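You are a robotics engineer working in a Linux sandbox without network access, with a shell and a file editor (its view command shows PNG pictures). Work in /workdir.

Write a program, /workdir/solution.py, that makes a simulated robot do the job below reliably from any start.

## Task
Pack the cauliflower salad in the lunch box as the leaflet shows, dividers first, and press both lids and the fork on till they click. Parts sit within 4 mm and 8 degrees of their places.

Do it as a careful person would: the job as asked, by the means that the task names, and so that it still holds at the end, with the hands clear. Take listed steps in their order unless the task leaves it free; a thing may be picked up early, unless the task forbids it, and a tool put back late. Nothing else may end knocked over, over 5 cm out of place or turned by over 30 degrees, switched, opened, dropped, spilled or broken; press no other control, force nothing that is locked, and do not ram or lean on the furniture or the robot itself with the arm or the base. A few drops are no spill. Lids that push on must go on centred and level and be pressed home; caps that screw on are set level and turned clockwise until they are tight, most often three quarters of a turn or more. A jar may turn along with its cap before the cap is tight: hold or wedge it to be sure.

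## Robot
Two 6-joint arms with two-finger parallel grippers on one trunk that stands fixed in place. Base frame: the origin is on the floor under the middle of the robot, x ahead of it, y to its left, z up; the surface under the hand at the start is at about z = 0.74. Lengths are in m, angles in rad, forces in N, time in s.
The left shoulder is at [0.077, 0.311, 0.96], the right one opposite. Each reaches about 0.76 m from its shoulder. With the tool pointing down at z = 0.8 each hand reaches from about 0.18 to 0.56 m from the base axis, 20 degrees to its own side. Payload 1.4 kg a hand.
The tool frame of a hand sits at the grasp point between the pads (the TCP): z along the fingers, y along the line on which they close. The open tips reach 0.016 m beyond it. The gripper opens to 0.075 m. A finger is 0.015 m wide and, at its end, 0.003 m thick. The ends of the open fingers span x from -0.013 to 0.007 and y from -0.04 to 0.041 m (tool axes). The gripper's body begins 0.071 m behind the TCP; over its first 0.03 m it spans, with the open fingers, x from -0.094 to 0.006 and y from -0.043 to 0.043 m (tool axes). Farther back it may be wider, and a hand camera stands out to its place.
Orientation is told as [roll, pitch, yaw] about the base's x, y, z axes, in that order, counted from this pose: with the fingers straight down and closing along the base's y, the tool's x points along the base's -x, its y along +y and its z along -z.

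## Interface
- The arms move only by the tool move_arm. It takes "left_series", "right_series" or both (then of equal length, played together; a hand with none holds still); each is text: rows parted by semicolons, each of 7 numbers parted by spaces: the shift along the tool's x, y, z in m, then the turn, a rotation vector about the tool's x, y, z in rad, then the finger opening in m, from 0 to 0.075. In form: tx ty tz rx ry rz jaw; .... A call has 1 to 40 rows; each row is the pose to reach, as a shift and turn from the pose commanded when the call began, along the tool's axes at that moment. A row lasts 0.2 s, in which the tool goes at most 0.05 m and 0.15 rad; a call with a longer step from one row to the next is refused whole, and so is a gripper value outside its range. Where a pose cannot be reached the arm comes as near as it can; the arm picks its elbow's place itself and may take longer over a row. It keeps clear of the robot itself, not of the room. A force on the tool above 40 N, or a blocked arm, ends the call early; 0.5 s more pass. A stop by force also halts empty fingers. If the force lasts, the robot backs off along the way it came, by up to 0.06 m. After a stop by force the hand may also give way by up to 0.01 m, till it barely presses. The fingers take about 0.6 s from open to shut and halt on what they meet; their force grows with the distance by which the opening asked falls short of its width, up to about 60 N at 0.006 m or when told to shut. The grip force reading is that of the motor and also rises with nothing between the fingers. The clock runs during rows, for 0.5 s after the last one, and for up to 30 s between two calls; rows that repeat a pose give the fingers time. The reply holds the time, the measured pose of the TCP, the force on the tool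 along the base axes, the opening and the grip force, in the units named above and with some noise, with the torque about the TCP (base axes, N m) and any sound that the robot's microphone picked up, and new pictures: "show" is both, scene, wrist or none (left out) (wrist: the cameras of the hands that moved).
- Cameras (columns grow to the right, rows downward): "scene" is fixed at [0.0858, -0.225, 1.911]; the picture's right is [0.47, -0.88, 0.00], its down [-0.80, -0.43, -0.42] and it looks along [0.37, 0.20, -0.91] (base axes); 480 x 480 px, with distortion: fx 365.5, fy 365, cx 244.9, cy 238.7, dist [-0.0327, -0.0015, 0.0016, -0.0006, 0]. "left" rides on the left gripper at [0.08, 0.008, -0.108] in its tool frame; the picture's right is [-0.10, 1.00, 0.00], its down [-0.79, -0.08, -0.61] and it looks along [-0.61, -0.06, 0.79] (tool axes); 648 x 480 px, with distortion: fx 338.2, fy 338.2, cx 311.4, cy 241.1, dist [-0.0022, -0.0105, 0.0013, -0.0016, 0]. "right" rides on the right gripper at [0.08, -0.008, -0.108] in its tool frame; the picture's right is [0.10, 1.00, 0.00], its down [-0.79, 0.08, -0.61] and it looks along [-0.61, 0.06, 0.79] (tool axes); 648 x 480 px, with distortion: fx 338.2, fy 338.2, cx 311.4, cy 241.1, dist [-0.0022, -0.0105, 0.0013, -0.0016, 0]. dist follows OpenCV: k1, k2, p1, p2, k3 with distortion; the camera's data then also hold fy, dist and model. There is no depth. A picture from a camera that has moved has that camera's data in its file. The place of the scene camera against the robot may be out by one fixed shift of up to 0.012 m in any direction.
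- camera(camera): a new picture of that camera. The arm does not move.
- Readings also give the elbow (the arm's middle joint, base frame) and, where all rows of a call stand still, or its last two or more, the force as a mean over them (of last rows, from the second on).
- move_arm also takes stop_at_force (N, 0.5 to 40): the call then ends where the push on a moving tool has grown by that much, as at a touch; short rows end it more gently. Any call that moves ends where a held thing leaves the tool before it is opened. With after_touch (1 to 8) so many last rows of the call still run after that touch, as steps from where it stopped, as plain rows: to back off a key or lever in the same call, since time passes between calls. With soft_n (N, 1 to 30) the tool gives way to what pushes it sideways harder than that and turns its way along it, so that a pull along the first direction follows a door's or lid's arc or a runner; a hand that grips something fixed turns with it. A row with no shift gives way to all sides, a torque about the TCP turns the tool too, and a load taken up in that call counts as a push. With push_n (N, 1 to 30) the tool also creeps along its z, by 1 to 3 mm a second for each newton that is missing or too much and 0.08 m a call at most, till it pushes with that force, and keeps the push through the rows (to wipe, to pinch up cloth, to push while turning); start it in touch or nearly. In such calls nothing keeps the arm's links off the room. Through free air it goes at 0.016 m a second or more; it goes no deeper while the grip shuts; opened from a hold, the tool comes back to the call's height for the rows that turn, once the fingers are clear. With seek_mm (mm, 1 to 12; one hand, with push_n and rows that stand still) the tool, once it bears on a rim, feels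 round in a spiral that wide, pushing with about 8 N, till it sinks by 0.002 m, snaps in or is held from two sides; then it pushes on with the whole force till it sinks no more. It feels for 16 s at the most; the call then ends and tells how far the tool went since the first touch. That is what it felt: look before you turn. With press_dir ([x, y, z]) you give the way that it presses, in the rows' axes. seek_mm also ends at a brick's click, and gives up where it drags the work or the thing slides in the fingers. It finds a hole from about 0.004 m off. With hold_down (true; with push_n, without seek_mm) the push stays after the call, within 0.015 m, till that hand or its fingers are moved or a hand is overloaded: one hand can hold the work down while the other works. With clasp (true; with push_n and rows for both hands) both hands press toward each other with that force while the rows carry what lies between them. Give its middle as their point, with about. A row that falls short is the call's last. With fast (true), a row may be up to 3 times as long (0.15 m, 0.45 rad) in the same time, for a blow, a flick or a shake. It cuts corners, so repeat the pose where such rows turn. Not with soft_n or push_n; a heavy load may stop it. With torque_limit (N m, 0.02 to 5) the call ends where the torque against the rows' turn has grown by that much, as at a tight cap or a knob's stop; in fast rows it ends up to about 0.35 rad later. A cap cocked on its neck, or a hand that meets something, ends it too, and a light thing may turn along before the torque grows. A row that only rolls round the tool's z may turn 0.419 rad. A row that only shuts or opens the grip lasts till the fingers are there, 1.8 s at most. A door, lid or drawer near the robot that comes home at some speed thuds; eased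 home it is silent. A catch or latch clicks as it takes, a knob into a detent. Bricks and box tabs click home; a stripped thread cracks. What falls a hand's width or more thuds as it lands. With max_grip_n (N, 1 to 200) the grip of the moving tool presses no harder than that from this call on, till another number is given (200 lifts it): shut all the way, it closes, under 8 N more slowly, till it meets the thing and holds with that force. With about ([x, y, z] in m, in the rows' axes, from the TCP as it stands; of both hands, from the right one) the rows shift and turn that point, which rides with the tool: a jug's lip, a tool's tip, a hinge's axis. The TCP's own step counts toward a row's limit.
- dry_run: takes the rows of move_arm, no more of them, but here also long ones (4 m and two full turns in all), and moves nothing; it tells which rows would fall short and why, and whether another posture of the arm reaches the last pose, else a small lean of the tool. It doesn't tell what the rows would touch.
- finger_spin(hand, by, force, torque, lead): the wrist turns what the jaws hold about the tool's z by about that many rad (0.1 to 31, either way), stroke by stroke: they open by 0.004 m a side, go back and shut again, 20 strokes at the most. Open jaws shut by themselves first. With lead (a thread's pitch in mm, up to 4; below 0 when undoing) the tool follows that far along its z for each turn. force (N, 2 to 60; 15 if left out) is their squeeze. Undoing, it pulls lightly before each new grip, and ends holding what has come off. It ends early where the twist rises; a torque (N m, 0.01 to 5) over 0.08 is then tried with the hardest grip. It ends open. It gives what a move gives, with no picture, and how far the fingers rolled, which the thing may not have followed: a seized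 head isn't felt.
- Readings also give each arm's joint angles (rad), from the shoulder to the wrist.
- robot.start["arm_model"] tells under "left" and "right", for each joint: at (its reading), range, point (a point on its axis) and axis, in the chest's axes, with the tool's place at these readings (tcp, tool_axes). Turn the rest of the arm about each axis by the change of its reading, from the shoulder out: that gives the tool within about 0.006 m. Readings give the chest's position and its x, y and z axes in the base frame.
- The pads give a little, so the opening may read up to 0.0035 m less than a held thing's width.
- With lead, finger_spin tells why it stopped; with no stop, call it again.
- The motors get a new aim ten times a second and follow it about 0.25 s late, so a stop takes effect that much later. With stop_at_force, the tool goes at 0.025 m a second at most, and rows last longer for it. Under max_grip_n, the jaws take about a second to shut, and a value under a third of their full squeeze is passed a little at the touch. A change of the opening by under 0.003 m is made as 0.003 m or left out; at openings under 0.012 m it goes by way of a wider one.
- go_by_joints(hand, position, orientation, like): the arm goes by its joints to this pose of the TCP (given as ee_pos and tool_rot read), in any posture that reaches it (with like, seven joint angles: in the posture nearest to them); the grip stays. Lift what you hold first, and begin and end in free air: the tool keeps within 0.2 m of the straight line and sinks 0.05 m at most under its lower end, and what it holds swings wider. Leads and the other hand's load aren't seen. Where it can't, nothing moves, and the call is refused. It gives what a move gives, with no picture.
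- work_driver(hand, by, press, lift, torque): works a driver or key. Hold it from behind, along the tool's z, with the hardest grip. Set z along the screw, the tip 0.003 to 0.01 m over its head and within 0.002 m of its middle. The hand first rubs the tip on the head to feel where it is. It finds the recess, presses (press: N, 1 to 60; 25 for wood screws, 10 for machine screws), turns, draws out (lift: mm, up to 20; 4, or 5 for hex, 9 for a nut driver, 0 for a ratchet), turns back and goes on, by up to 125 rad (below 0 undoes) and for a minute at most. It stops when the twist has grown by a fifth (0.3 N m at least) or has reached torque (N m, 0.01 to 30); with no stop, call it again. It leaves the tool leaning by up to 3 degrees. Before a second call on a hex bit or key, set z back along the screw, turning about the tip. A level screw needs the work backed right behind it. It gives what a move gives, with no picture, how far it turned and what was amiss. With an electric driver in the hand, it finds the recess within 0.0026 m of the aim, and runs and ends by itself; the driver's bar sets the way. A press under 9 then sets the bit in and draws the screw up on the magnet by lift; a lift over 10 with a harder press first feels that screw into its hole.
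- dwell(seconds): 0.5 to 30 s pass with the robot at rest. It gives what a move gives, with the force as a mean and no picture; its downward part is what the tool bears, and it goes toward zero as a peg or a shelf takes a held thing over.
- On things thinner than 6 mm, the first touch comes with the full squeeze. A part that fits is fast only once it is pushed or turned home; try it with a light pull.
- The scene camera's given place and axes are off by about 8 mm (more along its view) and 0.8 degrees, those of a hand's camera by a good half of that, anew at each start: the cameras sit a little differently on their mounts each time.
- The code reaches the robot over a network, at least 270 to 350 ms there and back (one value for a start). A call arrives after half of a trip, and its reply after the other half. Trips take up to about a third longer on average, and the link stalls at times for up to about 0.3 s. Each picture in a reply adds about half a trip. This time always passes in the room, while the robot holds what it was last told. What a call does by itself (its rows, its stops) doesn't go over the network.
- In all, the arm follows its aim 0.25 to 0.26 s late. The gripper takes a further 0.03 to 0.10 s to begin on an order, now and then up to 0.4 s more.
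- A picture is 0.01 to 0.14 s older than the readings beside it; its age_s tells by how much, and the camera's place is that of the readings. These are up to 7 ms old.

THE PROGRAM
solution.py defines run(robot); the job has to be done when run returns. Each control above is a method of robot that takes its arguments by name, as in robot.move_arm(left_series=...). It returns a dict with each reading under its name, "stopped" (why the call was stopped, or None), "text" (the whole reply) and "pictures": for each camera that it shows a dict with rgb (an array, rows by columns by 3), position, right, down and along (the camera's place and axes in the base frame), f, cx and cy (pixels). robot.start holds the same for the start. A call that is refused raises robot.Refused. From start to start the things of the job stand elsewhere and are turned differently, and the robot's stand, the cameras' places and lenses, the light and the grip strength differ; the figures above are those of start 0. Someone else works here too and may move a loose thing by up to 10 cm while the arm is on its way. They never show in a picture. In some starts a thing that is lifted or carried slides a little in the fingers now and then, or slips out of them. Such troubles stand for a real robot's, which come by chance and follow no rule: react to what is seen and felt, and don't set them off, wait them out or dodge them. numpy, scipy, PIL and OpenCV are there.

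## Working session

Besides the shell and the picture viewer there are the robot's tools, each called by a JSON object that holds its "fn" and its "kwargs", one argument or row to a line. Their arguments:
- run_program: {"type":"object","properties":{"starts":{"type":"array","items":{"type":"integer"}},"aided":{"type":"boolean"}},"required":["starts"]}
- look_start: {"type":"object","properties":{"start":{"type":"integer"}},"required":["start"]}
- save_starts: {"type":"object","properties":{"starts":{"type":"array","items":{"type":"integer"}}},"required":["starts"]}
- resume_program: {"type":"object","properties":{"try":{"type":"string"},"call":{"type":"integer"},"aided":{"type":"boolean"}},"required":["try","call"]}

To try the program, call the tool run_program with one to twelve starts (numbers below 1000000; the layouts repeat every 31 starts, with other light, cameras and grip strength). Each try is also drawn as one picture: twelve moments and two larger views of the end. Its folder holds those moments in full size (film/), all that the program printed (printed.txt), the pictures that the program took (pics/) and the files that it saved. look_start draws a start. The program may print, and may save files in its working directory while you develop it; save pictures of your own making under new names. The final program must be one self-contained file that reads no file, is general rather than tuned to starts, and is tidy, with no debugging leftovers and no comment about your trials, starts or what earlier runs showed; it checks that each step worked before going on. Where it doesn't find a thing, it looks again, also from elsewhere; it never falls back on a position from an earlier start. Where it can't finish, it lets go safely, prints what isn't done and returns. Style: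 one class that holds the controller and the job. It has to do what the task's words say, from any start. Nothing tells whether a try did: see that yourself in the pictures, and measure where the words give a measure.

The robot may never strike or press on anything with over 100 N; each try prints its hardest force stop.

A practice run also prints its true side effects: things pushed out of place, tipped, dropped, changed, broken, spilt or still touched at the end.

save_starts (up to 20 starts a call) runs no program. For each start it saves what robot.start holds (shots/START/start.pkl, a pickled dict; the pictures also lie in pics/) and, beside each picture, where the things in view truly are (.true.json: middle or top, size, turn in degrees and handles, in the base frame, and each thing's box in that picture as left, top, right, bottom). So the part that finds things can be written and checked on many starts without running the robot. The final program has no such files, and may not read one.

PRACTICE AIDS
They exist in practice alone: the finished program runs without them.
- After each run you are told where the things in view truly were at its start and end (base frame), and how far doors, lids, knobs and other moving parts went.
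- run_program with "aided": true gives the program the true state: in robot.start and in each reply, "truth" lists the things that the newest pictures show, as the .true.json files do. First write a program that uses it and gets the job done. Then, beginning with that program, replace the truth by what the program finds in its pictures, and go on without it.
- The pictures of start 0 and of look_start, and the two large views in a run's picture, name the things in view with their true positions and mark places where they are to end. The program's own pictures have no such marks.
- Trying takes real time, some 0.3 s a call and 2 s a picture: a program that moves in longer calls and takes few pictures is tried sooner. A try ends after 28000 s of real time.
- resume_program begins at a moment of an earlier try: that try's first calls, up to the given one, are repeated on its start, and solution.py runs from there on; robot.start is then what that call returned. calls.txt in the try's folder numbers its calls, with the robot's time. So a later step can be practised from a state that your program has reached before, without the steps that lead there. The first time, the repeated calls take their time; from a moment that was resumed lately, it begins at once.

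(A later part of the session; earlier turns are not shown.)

View /workdir/dev/scenes0.png

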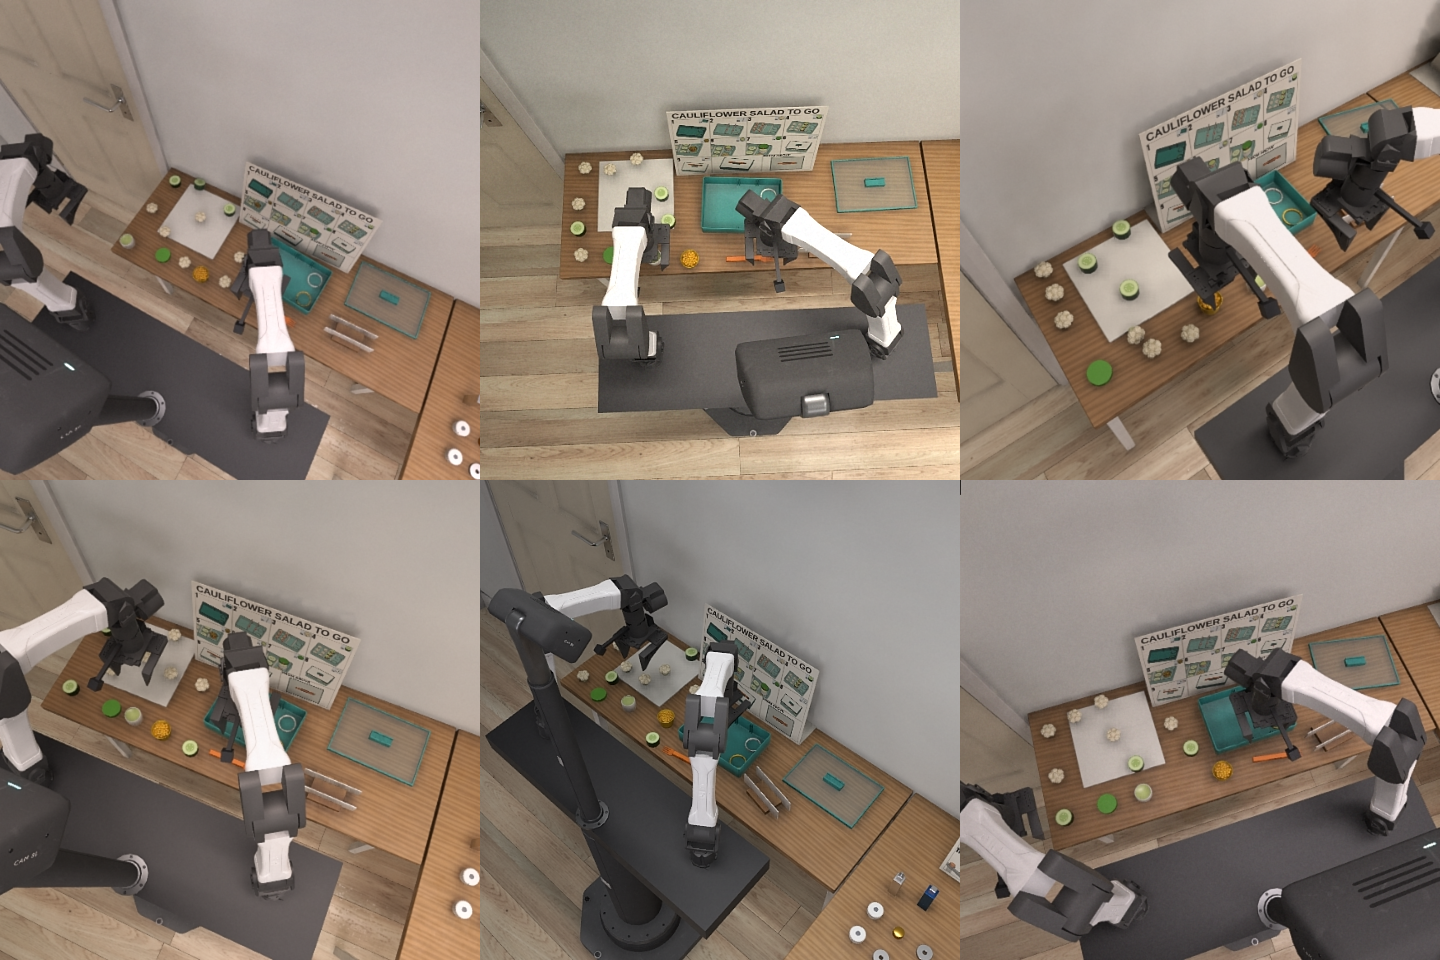

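View /workdir/dev/scenes1.png

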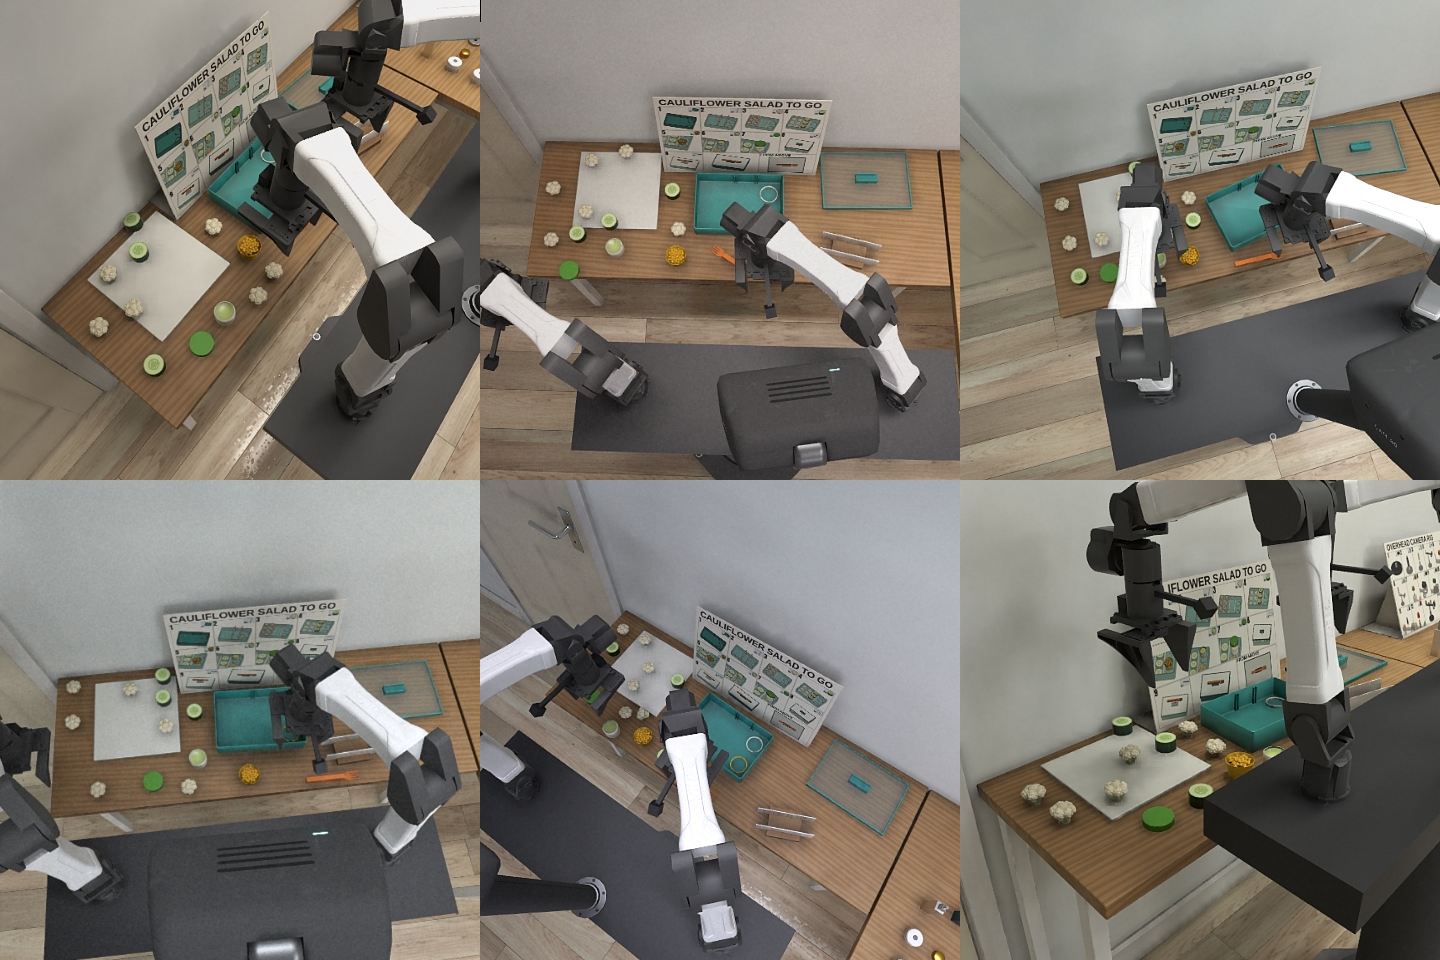

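```bash
cd /workdir; cat > solution.py <<'EOF'
import numpy as np, pickle, os, time
from scipy.spatial.transform import Rotation as Rot
R0=np.diag([-1.,1,-1])
def rpy(r,p,y): return Rot.from_euler('xyz',[r,p,y]).as_matrix()@R0
class X:
    def __init__(s,robot):
        s.r=robot; s.last=robot.start; s.log=[]
        s.cmd={h:s.meas(h) for h in('left','right')}
        s.jaw={'left':.075,'right':.075}
    def meas(s,h): return np.array(s.last[h+'_ee_pos']),rpy(*s.last[h+'_tool_rot'])
    def go(s,h,p,R,show='wrist',tag='',**kw):
        p0,Rc=s.cmd[h]; p=np.array(p,float)
        d=Rc.T@(p-p0); w=Rot.from_matrix(Rc.T@R).as_rotvec()
        n=int(max(np.linalg.norm(d)/.03,np.linalg.norm(w)/.1,1))+1
        rows=[np.r_[d*k/n,w*k/n,s.jaw[h]] for k in range(1,n+1)]; rows+=rows[-1:]*2
        a={h+'_series':'; '.join(' '.join('%.5f'%v for v in r) for r in rows)}
        if show: a['show']=show
        t=time.time()
        s.last=s.r.move_arm(**a,**kw); s.cmd[h]=(p,R)
        print(tag,h,'cmd',p.round(4),Rot.from_matrix(R@R0).as_euler('xyz').round(3),'wall',time.time()-t);print(s.last['text'])
        s.log.append((tag,h,p,R,s.last))
def run(robot):
    x=X(robot); print(os.getcwd(), dir(robot))
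    print(robot.start.get('truth'))
    x.go('right',[.33,-.35,1.0],rpy(0,0,0),tag='r0')
    x.go('left',[.30,.25,1.05],rpy(0,-.9,-.2),tag='l0')
    x.go('left',[.42,.10,1.05],rpy(0,-.9,-.2),tag='l1',show='both')
    x.go('left',[.54,.16,1.02],rpy(0,-.9,-.0),tag='l2')
    x.go('left',[.54,.03,1.02],rpy(0,-.9,-.1),tag='l3')
    x.go('left',[.54,-.06,1.02],rpy(0,-.9,-.2),tag='l4')
    x.go('left',[.54,-.04,.93],rpy(0,-.8,-.2),tag='l5')
    x.go('left',[.54,.04,.93],rpy(0,-.8,-.1),tag='l6')
    x.go('left',[.54,.16,.93],rpy(0,-.8,0),tag='l7')
    x.go('left',[.50,.04,.90],rpy(0,-.2,0),tag='l8')
    x.go('left',[.50,.04,.84],rpy(0,0,0),tag='l9')
    x.go('right',[.40,-.2,.85],rpy(0,0,0),tag='r1')
    x.go('right',[.56,-.37,.85],rpy(0,0,0),tag='r2')
    x.go('right',[.56,-.37,.80],rpy(0,0,0),tag='r3')
    x.go('left',[.50,.04,.90],rpy(0,0,0),tag='l9',show=None)
    x.go('left',[.40,.25,.85],rpy(0,0,0),tag='l10')
    x.go('left',[.52,.35,.85],rpy(0,0,0),tag='l11',show='both')
    pickle.dump(x.log,open('log.pkl','wb'))
EOF
```

```text
(no output)
```

{"fn": "run_program", "kwargs": {
  "starts": [1],
  "aided": true
}}

```text
start 1: the program ran to its end; ended at 41 s after 17 calls; force stops 0; side effects: none; picture: runs/003_start1/film.png
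truly, at the start (base frame, m): lunch box middle [0.491, 0.037, 0.765], turned -94.0 degrees; divider middle [0.343, -0.198, 0.767], turned -93.0 degrees; divider middle [0.387, -0.2, 0.767], turned -93.0 degrees; raw floret middle [0.518, 0.527, 0.757], turned 27.0 degrees; raw floret middle [0.518, 0.353, 0.765], turned 53.0 degrees; raw floret middle [0.624, 0.433, 0.765], turned 4.0 degrees; raw floret middle [0.36, 0.514, 0.757], turned -110.0 degrees; raw floret middle [0.635, 0.512, 0.757], turned -32.0 degrees; raw floret middle [0.655, 0.352, 0.765], turned 83.0 degrees; cucumber chunk middle [0.442, 0.527, 0.752], turned -43.0 degrees; cucumber chunk middle [0.452, 0.258, 0.76], turned 40.0 degrees; cucumber chunk middle [0.54, 0.277, 0.76], turned -6.0 degrees; sweet corn cup middle [0.332, 0.196, 0.759], turned -136.0 degrees; dressing pot middle [0.344, 0.301, 0.758], turned -79.0 degrees; dressing pot lid middle [0.358, 0.426, 0.746], turned -38.0 degrees; lunch box lid middle [0.552, -0.372, 0.754], turned -89.0 degrees
truly, at the end (base frame, m): lunch box middle [0.491, 0.037, 0.765], turned -94.0 degrees; divider middle [0.343, -0.198, 0.767], turned -93.0 degrees; divider middle [0.387, -0.2, 0.767], turned -93.0 degrees; raw floret middle [0.518, 0.527, 0.757], turned 27.0 degrees; raw floret middle [0.518, 0.353, 0.765], turned 53.0 degrees; raw floret middle [0.624, 0.433, 0.765], turned 4.0 degrees; raw floret middle [0.36, 0.514, 0.757], turned -110.0 degrees; raw floret middle [0.635, 0.512, 0.757], turned -32.0 degrees; raw floret middle [0.655, 0.352, 0.765], turned 83.0 degrees; cucumber chunk middle [0.442, 0.527, 0.752], turned -43.0 degrees; cucumber chunk middle [0.452, 0.258, 0.76], turned 40.0 degrees; cucumber chunk middle [0.54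, 0.277, 0.76], turned -6.0 degrees; sweet corn cup middle [0.332, 0.196, 0.759], turned -136.0 degrees; dressing pot middle [0.344, 0.301, 0.758], turned -79.0 degrees; lunch box lid middle [0.552, -0.372, 0.754], turned -89.0 degrees; picnic fork middle [0.333, 0.021, 0.746], turned -90.0 degrees
0589]
left hand out of reach, approached as far as the arm can: row 1 (row 1: the arm can't take that pose from this posture; short by 0.011 m and 0.0 rad)
right_ee_pos: [0.526, -0.3415, 0.7865]
right_tool_rot: [0.005, 0.046, -0.012]
right_ft_force: [10.4, -1.5, -0.8]
right_wrist_torque: [0.0, 0.09, -0.08]
right_gripper_width: 0.0749
right_grip_force: 0.0
right_joint angles: [-0.082, 1.257, 0.0, 0.623, 1.307, 1.569, -0.072]
right_elbow: [0.3301, -0.3222, 1.0419]
left joints allow a turn about the tool's z of: [0.175, -1.571]
chest position: [0.0001, 0.0001, 0.9601]
chest axes: [[1.0, 0.0, 0.0], [0.0, 1.0, 0.0], [0.0, 0.0, 1.0]]
l10 left cmd [0.4  0.25 0.85] [0. 0. 0.] wall 1.9314978122711182
time: 38.0
left_ee_pos: [0.4034, 0.2566, 0.8231]
left_tool_rot: [0.018, -0.162, 0.01]
left_ft_force: [6.7, -1.4, -0.7]
left_mean force: [5.89, -1.44, -1.38]
left_wrist_torque: [0.11, 0.11, 0.05]
left_gripper_width: 0.0749
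left_grip_force: 0.0
left_joint angles: [0.127, 0.452, 0.0, 1.902, 0.63, 1.609, 0.136]
left_elbow: [0.1941, 0.2831, 1.1981]
right_ee_pos: [0.526, -0.3415, 0.7867]
right_tool_rot: [0.005, 0.046, -0.012]
right_ft_force: [9.6, -0.1, -1.4]
right_mean force: [10.25, -0.95, -1.43]
right_wrist_torque: [0.04, 0.09, -0.08]
right_gripper_width: 0.0749
right_grip_force: 0.1
right_joint angles: [-0.082, 1.255, 0.0, 0.623, 1.307, 1.569, -0.072]
right_elbow: [0.3301, -0.3222, 1.0419]
left joints allow a turn about the tool's z of: [2.269, -1.92]
chest position: [0.0001, 0.0001, 0.9601]
chest axes: [[1.0, 0.0, 0.0], [0.0, 1.0, 0.0], [0.0, 0.0, 1.0]]
l11 left cmd [0.52 0.35 0.85] [0. 0. 0.] wall 1.8896806240081787
time: 40.6
left_ee_pos: [0.5263, 0.3579, 0.8599]
left_tool_rot: [0.014, -0.223, 0.012]
left_ft_force: [-9.6, -1.9, -0.5]
left_mean force: [-8.77, -1.56, -1.12]
left_wrist_torque: [0.07, -0.1, 0.09]
left_gripper_width: 0.0749
left_grip_force: 0.1
left_joint angles: [-0.117, 0.805, 0.0, 1.162, 0.951, 1.562, -0.101]
left_elbow: [0.2689, 0.3241, 1.1431]
right_ee_pos: [0.526, -0.3416, 0.7869]
right_tool_rot: [0.005, 0.046, -0.012]
right_ft_force: [9.1, -1.3, -1.6]
right_mean force: [9.87, -0.89, -1.21]
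right_wrist_torque: [0.02, 0.1, -0.08]
right_gripper_width: 0.0749
right_grip_force: 0.1
right_joint angles: [-0.082, 1.255, 0.0, 0.625, 1.307, 1.569, -0.072]
right_elbow: [0.3301, -0.3222, 1.0419]
left joints allow a turn about the tool's z of: [1.92, -2.269]
chest position: [0.0001, 0.0001, 0.9601]
chest axes: [[1.0, 0.0, 0.0], [0.0, 1.0, 0.0], [0.0, 0.0, 1.0]]
```

```bash
cd /workdir; ls -R runs/003_start1 | head -90; cat runs/003_start1/calls.txt | cut -c1-200; grep -E "cmd|ee_pos|tool_rot|reach" runs/003_start1/printed.txt | cut -c1-220; head -c 1500 runs/003_start1/printed.txt
```

```text
runs/003_start1:
calls.txt
film
film.png
log.pkl
pics
printed.txt
solution.py

runs/003_start1/film:
00_0s.png
01_7s.png
02_7s.png
03_10s.png
04_17s.png
05_23s.png
06_23s.png
07_30s.png
08_35s.png
09_41s.png
10_41s.png
11_41s.png

runs/003_start1/pics:
000_left.json
000_left.png
000_right.json
000_right.png
000_scene.json
000_scene.png
001_right.json
001_right.png
002_left.json
002_left.png
004_left.json
004_left.png
004_scene.json
004_scene.png
005_left.json
005_left.png
006_left.json
006_left.png
007_left.json
007_left.png
009_left.json
009_left.png
010_left.json
010_left.png
011_left.json
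011_left.png
013_left.json
013_left.png
014_left.json
014_left.png
015_right.json
015_right.png
017_right.json
017_right.png
018_right.json
018_right.png
021_left.json
021_left.png
022_left.json
022_left.png
022_scene.json
022_scene.png
1 3.5 s move_arm
2 6.9 s move_arm
3 9.7 s move_arm
4 12.2 s move_arm
5 14.5 s move_arm
6 16.8 s move_arm
7 18.9 s move_arm
8 20.9 s move_arm
9 23.3 s move_arm
10 25.4 s move_arm
11 26.6 s move_arm
12 29.7 s move_arm
13 32.1 s move_arm
14 33.9 s move_arm
15 35.1 s move_arm
16 38.0 s move_arm
17 40.6 s move_arm
r0 right cmd [ 0.33 -0.35  1.  ] [0. 0. 0.] wall 2.0477356910705566
left_ee_pos: [0.2683, 0.2934, 0.9598]
left_tool_rot: [0.001, -0.012, -0.005]
right_ee_pos: [0.3309, -0.3494, 0.9987]
right_tool_rot: [-0.003, -0.021, -0.016]
l0 left cmd [0.3  0.25 1.05] [-0.  -0.9 -0.2] wall 1.937791109085083
left_ee_pos: [0.2984, 0.2513, 1.0519]
left_tool_rot: [-0.021, -0.887, -0.169]
right_ee_pos: [0.331, -0.3494, 0.9989]
right_tool_rot: [-0.003, -0.021, -0.014]
l1 left cmd [0.42 0.1  1.05] [-0.  -0.9 -0.2] wall 1.8419616222381592
left_ee_pos: [0.4138, 0.1067, 1.0433]
left_tool_rot: [0.016, -0.871, -0.225]
right_ee_pos: [0.3312, -0.3495, 0.9991]
right_tool_rot: [-0.003, -0.021, -0.014]
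l2 left cmd [0.54 0.16 1.02] [ 0.  -0.9  0. ] wall 1.5225660800933838
left_ee_pos: [0.5307, 0.1635, 1.0167]
left_tool_rot: [0.017, -0.88, -0.004]
right_ee_pos: [0.3313, -0.3495, 0.9992]
right_tool_rot: [-0.003, -0.021, -0.014]
l3 left cmd [0.54 0.03 1.02] [ 0.  -0.9 -0.1] wall 1.4895789623260498
left_ee_pos: [0.5391, 0.0304, 1.0245]
left_tool_rot: [-0.014, -0.915, -0.107]
right_ee_pos: [0.3315, -0.3496, 0.9994]
right_tool_rot: [-0.004, -0.023, -0.014]
l4 left cmd [ 0.54 -0.06  1.02] [-0.  -0.9 -0.2] wall 1.3963994979858398
left_ee_pos: [0.5415, -0.0605, 1.0283]
left_tool_rot: [-0.017, -0.918, -0.201]
right_ee_pos: [0.3317, -0.3496, 0.9995]
right_tool_rot: [-0.004, -0.023, -0.014]
l5 left cmd [ 0.54 -0.04  0.93] [ 0.  -0.8 -0.2] wall 1.4125733375549316
left_ee_pos: [0.5383, -0.0389, 0.9227]
left_tool_rot: [0.047, -0.786, -0.239]
right_ee_pos: [0.3318, -0.3497, 0.9995]
right_tool_rot: [-0.004, -0.023, -0.014]
l6 left cmd [0.54 0.04 0.93] [ 0.  -0.8 -0.1] wall 1.3177976608276367
left_ee_pos: [0.5394, 0.0413, 0.9158]
left_tool_rot: [0.049, -0.771, -0.129]
right_ee_pos: [0.3319, -0.3497, 0.9996]
right_tool_rot: [-0.004, -0.023, -0.014]
l7 left cmd [0.54 0.16 0.93] [ 0.  -0.8  0. ] wall 1.598433256149292
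left_ee_pos: [0.5395, 0.1622, 0.9162]
left_tool_rot: [0.025, -0.772, 0.0]
right_ee_pos: [0.332, -0.3497, 0.9997]
right_tool_rot: [-0.004, -0.023, -0.014]
l8 left cmd [0.5  0.04 0.9 ] [ 0.  -0.2  0. ] wall 1.4831395149230957
left_ee_pos: [0.5193, 0.043, 0.9098]
left_tool_rot: [-0.018, -0.307, -0.002]
left hand out of reach, approached as far as the arm can: row 6 (row 6: the arm can't take that pose from this posture; short by 0.005 m and 0.017 rad)
right_ee_pos: [0.332, -0.3498, 0.9997]
right_tool_rot: [-0.004, -0.023, -0.014]
l9 left cmd [0.5  0.04 0.84] [0. 0. 0.] wall 1.1165213584899902
left_ee_pos: [0.5118, 0.0444, 0.893]
left_tool_rot: [-0.002, -0.246, -0.005]
left hand out of reach, approached as far as the arm can: row 1 (row 1: the arm can't take that pose from this posture; short by 0.01 m and 0.035 rad)
right_ee_pos: [0.3322, -0.3498, 0.9997]
right_tool_rot: [-0.004, -0.023, -0.014]
r1 right cmd [ 0.4  -0.2   0.85] [0. 0. 0.] wall 1.8143112659454346
left_ee_pos: [0.507, 0.0467, 0.8851]
left_tool_rot: [0.014, -0.218, -0.011]
right_ee_pos: [0.391, -0.2036, 0.8538]
right_tool_rot: [0.0, 0.024, 0.007]
r2 right cmd [ 0.56 -0.37  0.85] [0. 0. 0.] wall 1.6300384998321533
left_ee_pos: [0.5068, 0.0466, 0.8851]
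left_tool_rot: [0.014, -0.218, -0.011]
right_ee_pos: [0.5506, -0.3427, 0.8563]
right_tool_rot: [-0.004, -0.083, -0.019]
right hand out of reach, approached as far as the arm can: row 7 (row 7: joint 4 at its end (1 is at the shoulder); short by 0.008 m and 0.0 rad)
r3 right cmd [ 0.56 -0.37  0.8 ] [0. 0. 0.] wall 1.3436522483825684
left_ee_pos: [0.5068, 0.0466, 0.8851]
left_tool_rot: [0.014, -0.216, -0.011]
right_ee_pos: [0.5266, -0.3417, 0.7869]
right_tool_rot: [0.003, 0.042, -0.012]
l9 left cmd [0.5  0.04 0.9 ] [0. 0. 0.] wall 0.4893815517425537
left_ee_pos: [0.5035, 0.048, 0.8834]
left_tool_rot: [0.017, -0.202, -0.01]
left hand out of reach, approached as far as the arm can: row 1 (row 1: the arm can't take that pose from this posture; short by 0.011 m and 0.0 rad)
right_ee_pos: [0.526, -0.3415, 0.7865]
right_tool_rot: [0.005, 0.046, -0.012]
l10 left cmd [0.4  0.25 0.85] [0. 0. 0.] wall 1.9314978122711182
left_ee_pos: [0.4034, 0.2566, 0.8231]
left_tool_rot: [0.018, -0.162, 0.01]
right_ee_pos: [0.526, -0.3415, 0.7867]
right_tool_rot: [0.005, 0.046, -0.012]
l11 left cmd [0.52 0.35 0.85] [0. 0. 0.] wall 1.8896806240081787
left_ee_pos: [0.5263, 0.3579, 0.8599]
left_tool_rot: [0.014, -0.223, 0.012]
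right_ee_pos: [0.526, -0.3416, 0.7869]
right_tool_rot: [0.005, 0.046, -0.012]
/workdir/runs/003_start1 ['Refused', '__class__', '__copy__', '__deepcopy__', '__delattr__', '__dict__', '__dir__', '__doc__', '__eq__', '__firstlineno__', '__format__', '__ge__', '__getattr__', '__getattribute__', '__getstate__', '__gt__', '__hash__', '__init__', '__init_subclass__', '__le__', '__lt__', '__module__', '__ne__', '__new__', '__reduce__', '__reduce_ex__', '__repr__', '__setattr__', '__sizeof__', '__static_attributes__', '__str__', '__subclasshook__', '__weakref__', '_answer', '_n', 'start']
[{'name': 'lunch box', 'centre': [0.491, 0.037, 0.765], 'size': [0.236, 0.162, 0.05], 'yaw': -94.0, 'tilt': 0, 'foot_top_z': [0.74, 0.79]}, {'name': 'divider', 'centre': [0.343, -0.198, 0.767], 'size': [0.155, 0.003, 0.044], 'yaw': -93.0, 'tilt': 0, 'foot_top_z': [0.745, 0.789]}, {'name': 'divider', 'centre': [0.387, -0.2, 0.767], 'size': [0.155, 0.003, 0.044], 'yaw': -93.0, 'tilt': 0, 'foot_top_z': [0.745, 0.789]}, {'name': 'raw floret', 'centre': [0.518, 0.527, 0.757], 'size': [0.041, 0.039, 0.034], 'yaw': 27.0, 'tilt': 0, 'foot_top_z': [0.74, 0.774]}, {'name': 'raw floret', 'centre': [0.518, 0.353, 0.765], 'size': [0.041, 0.039, 0.034], 'yaw': 53.0, 'tilt': 0, 'foot_top_z': [0.748, 0.782]}, {'name': 'raw floret', 'centre': [0.624, 0.433, 0.765], 'size': [0.041, 0.039, 0.034], 'yaw': 4.0, 'tilt': 0, 'foot_top_z': [0.748, 0.782]}, {'name': 'raw floret', 'centre': [0.36, 0.514, 0.757], 'size': [0.041, 0.039, 0.034], 'yaw': -110.0, 'tilt': 0, 'foot_top_z': [0.74, 0.774]}, {'na
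```

View /workdir/runs/003_start1/film.png

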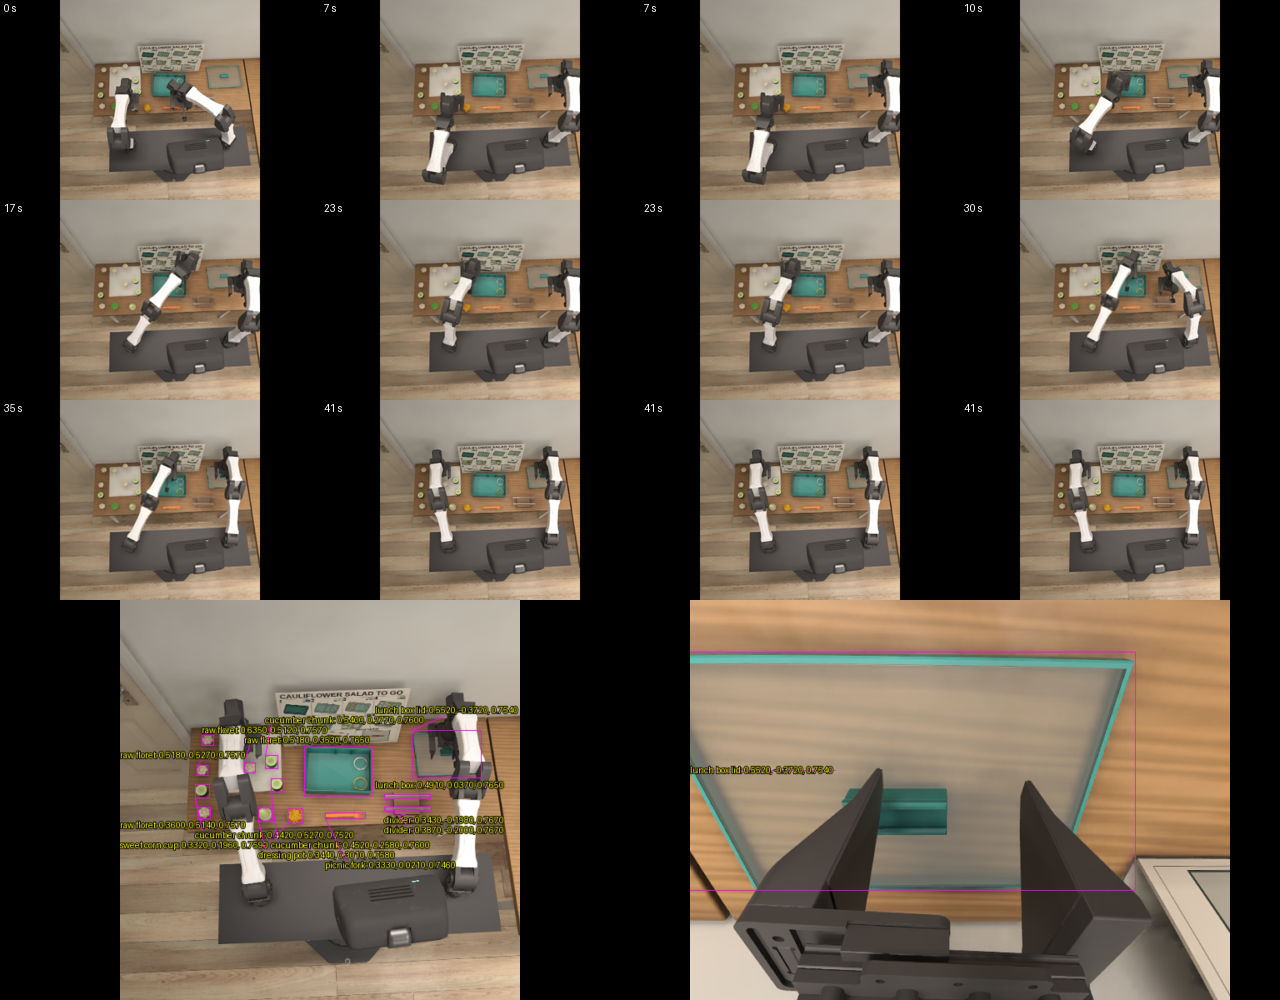

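```bash
cd /workdir; python3 -c "
import cv2,numpy as np
d='runs/003_start1/pics/'
n=['004','005','006','007','009','011']
ims=[cv2.imread(d+k+'_left.png')[::-1,::-1] for k in n]
cv2.imwrite('dev/a.png',np.vstack([np.hstack(ims[r*3:r*3+3]) for r in range(2)]))
"
```

```text
(no output)
```

View /workdir/dev/a.png

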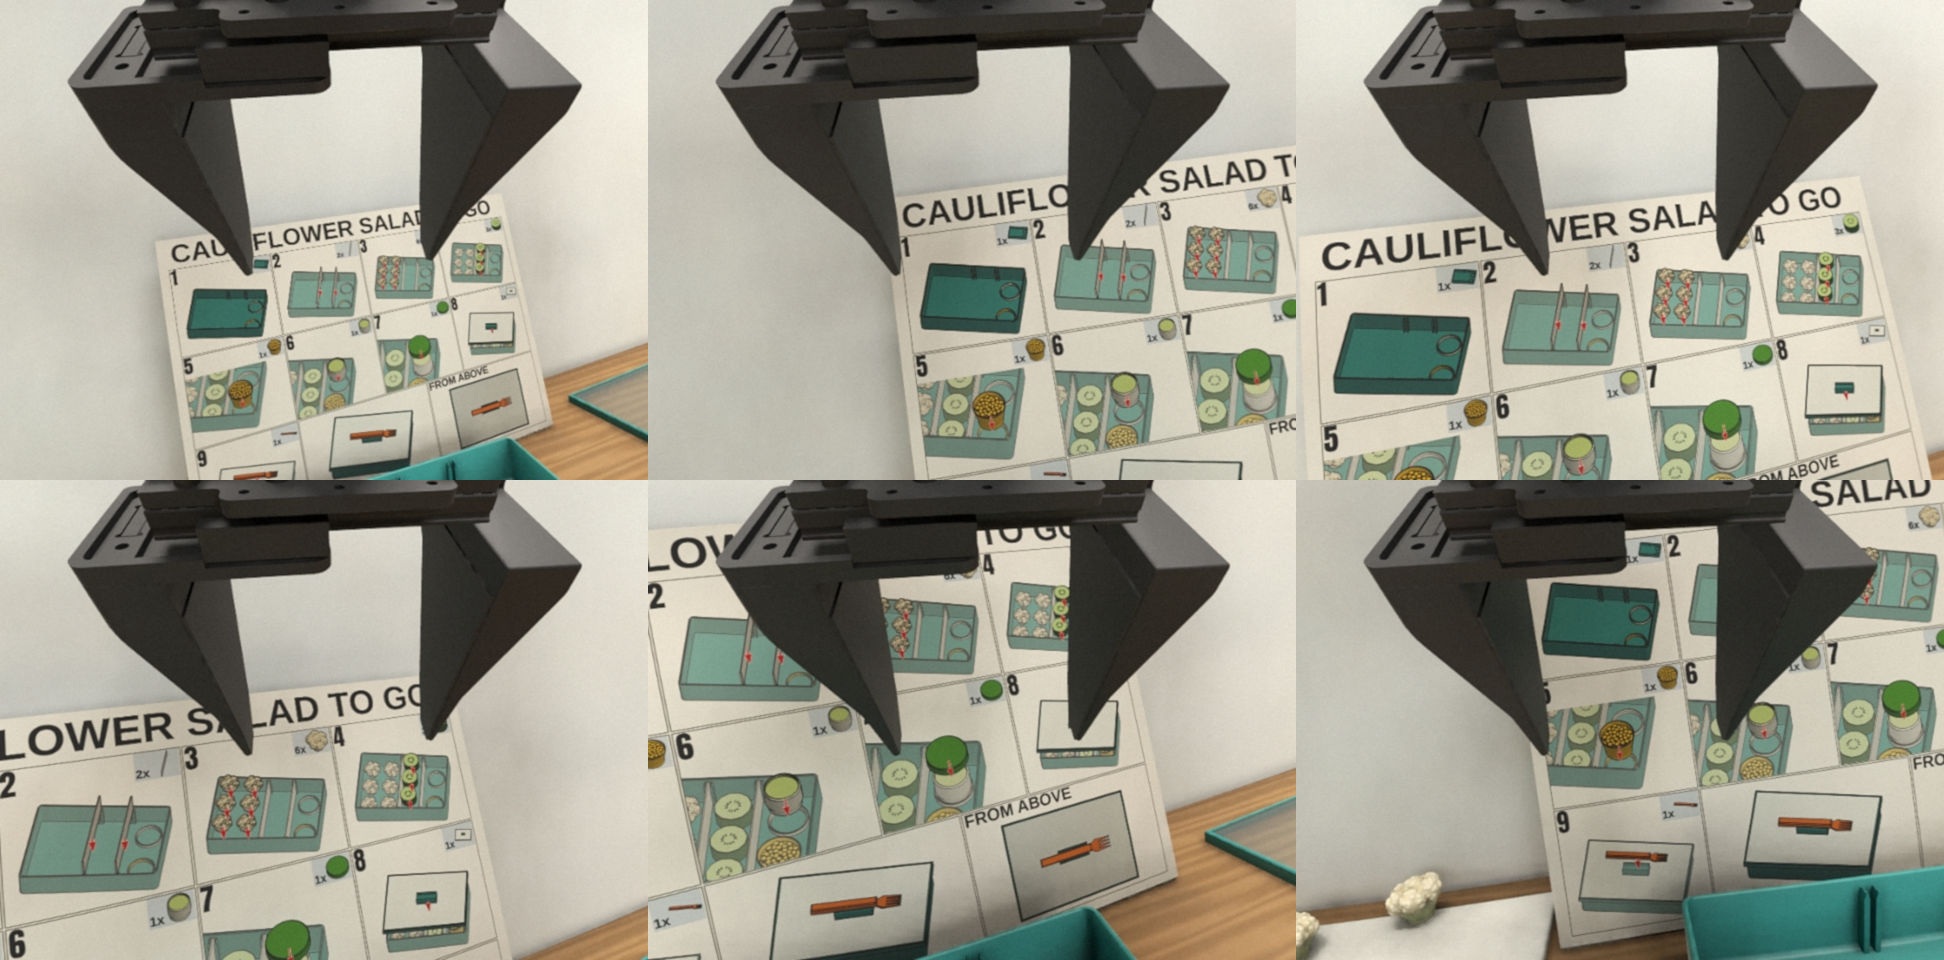

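```bash
cd /workdir; python3 -c "
import cv2,numpy as np
d='runs/003_start1/pics/'
a=cv2.imread(d+'007_left.png')[::-1,::-1]
b=cv2.imread(d+'009_left.png')[::-1,::-1]
cv2.imwrite('dev/a.png',cv2.resize(a[230:400,180:480],None,fx=5,fy=5,interpolation=cv2.INTER_CUBIC))
ims=[cv2.imread(d+k+'.png')[::-1,::-1] for k in ['013_left','014_left','015_right','017_right','021_left','022_left']]
cv2.imwrite('dev/b.png',np.vstack([np.hstack(ims[r*3:r*3+3]) for r in range(2)]))
"
```

```text
(no output)
```

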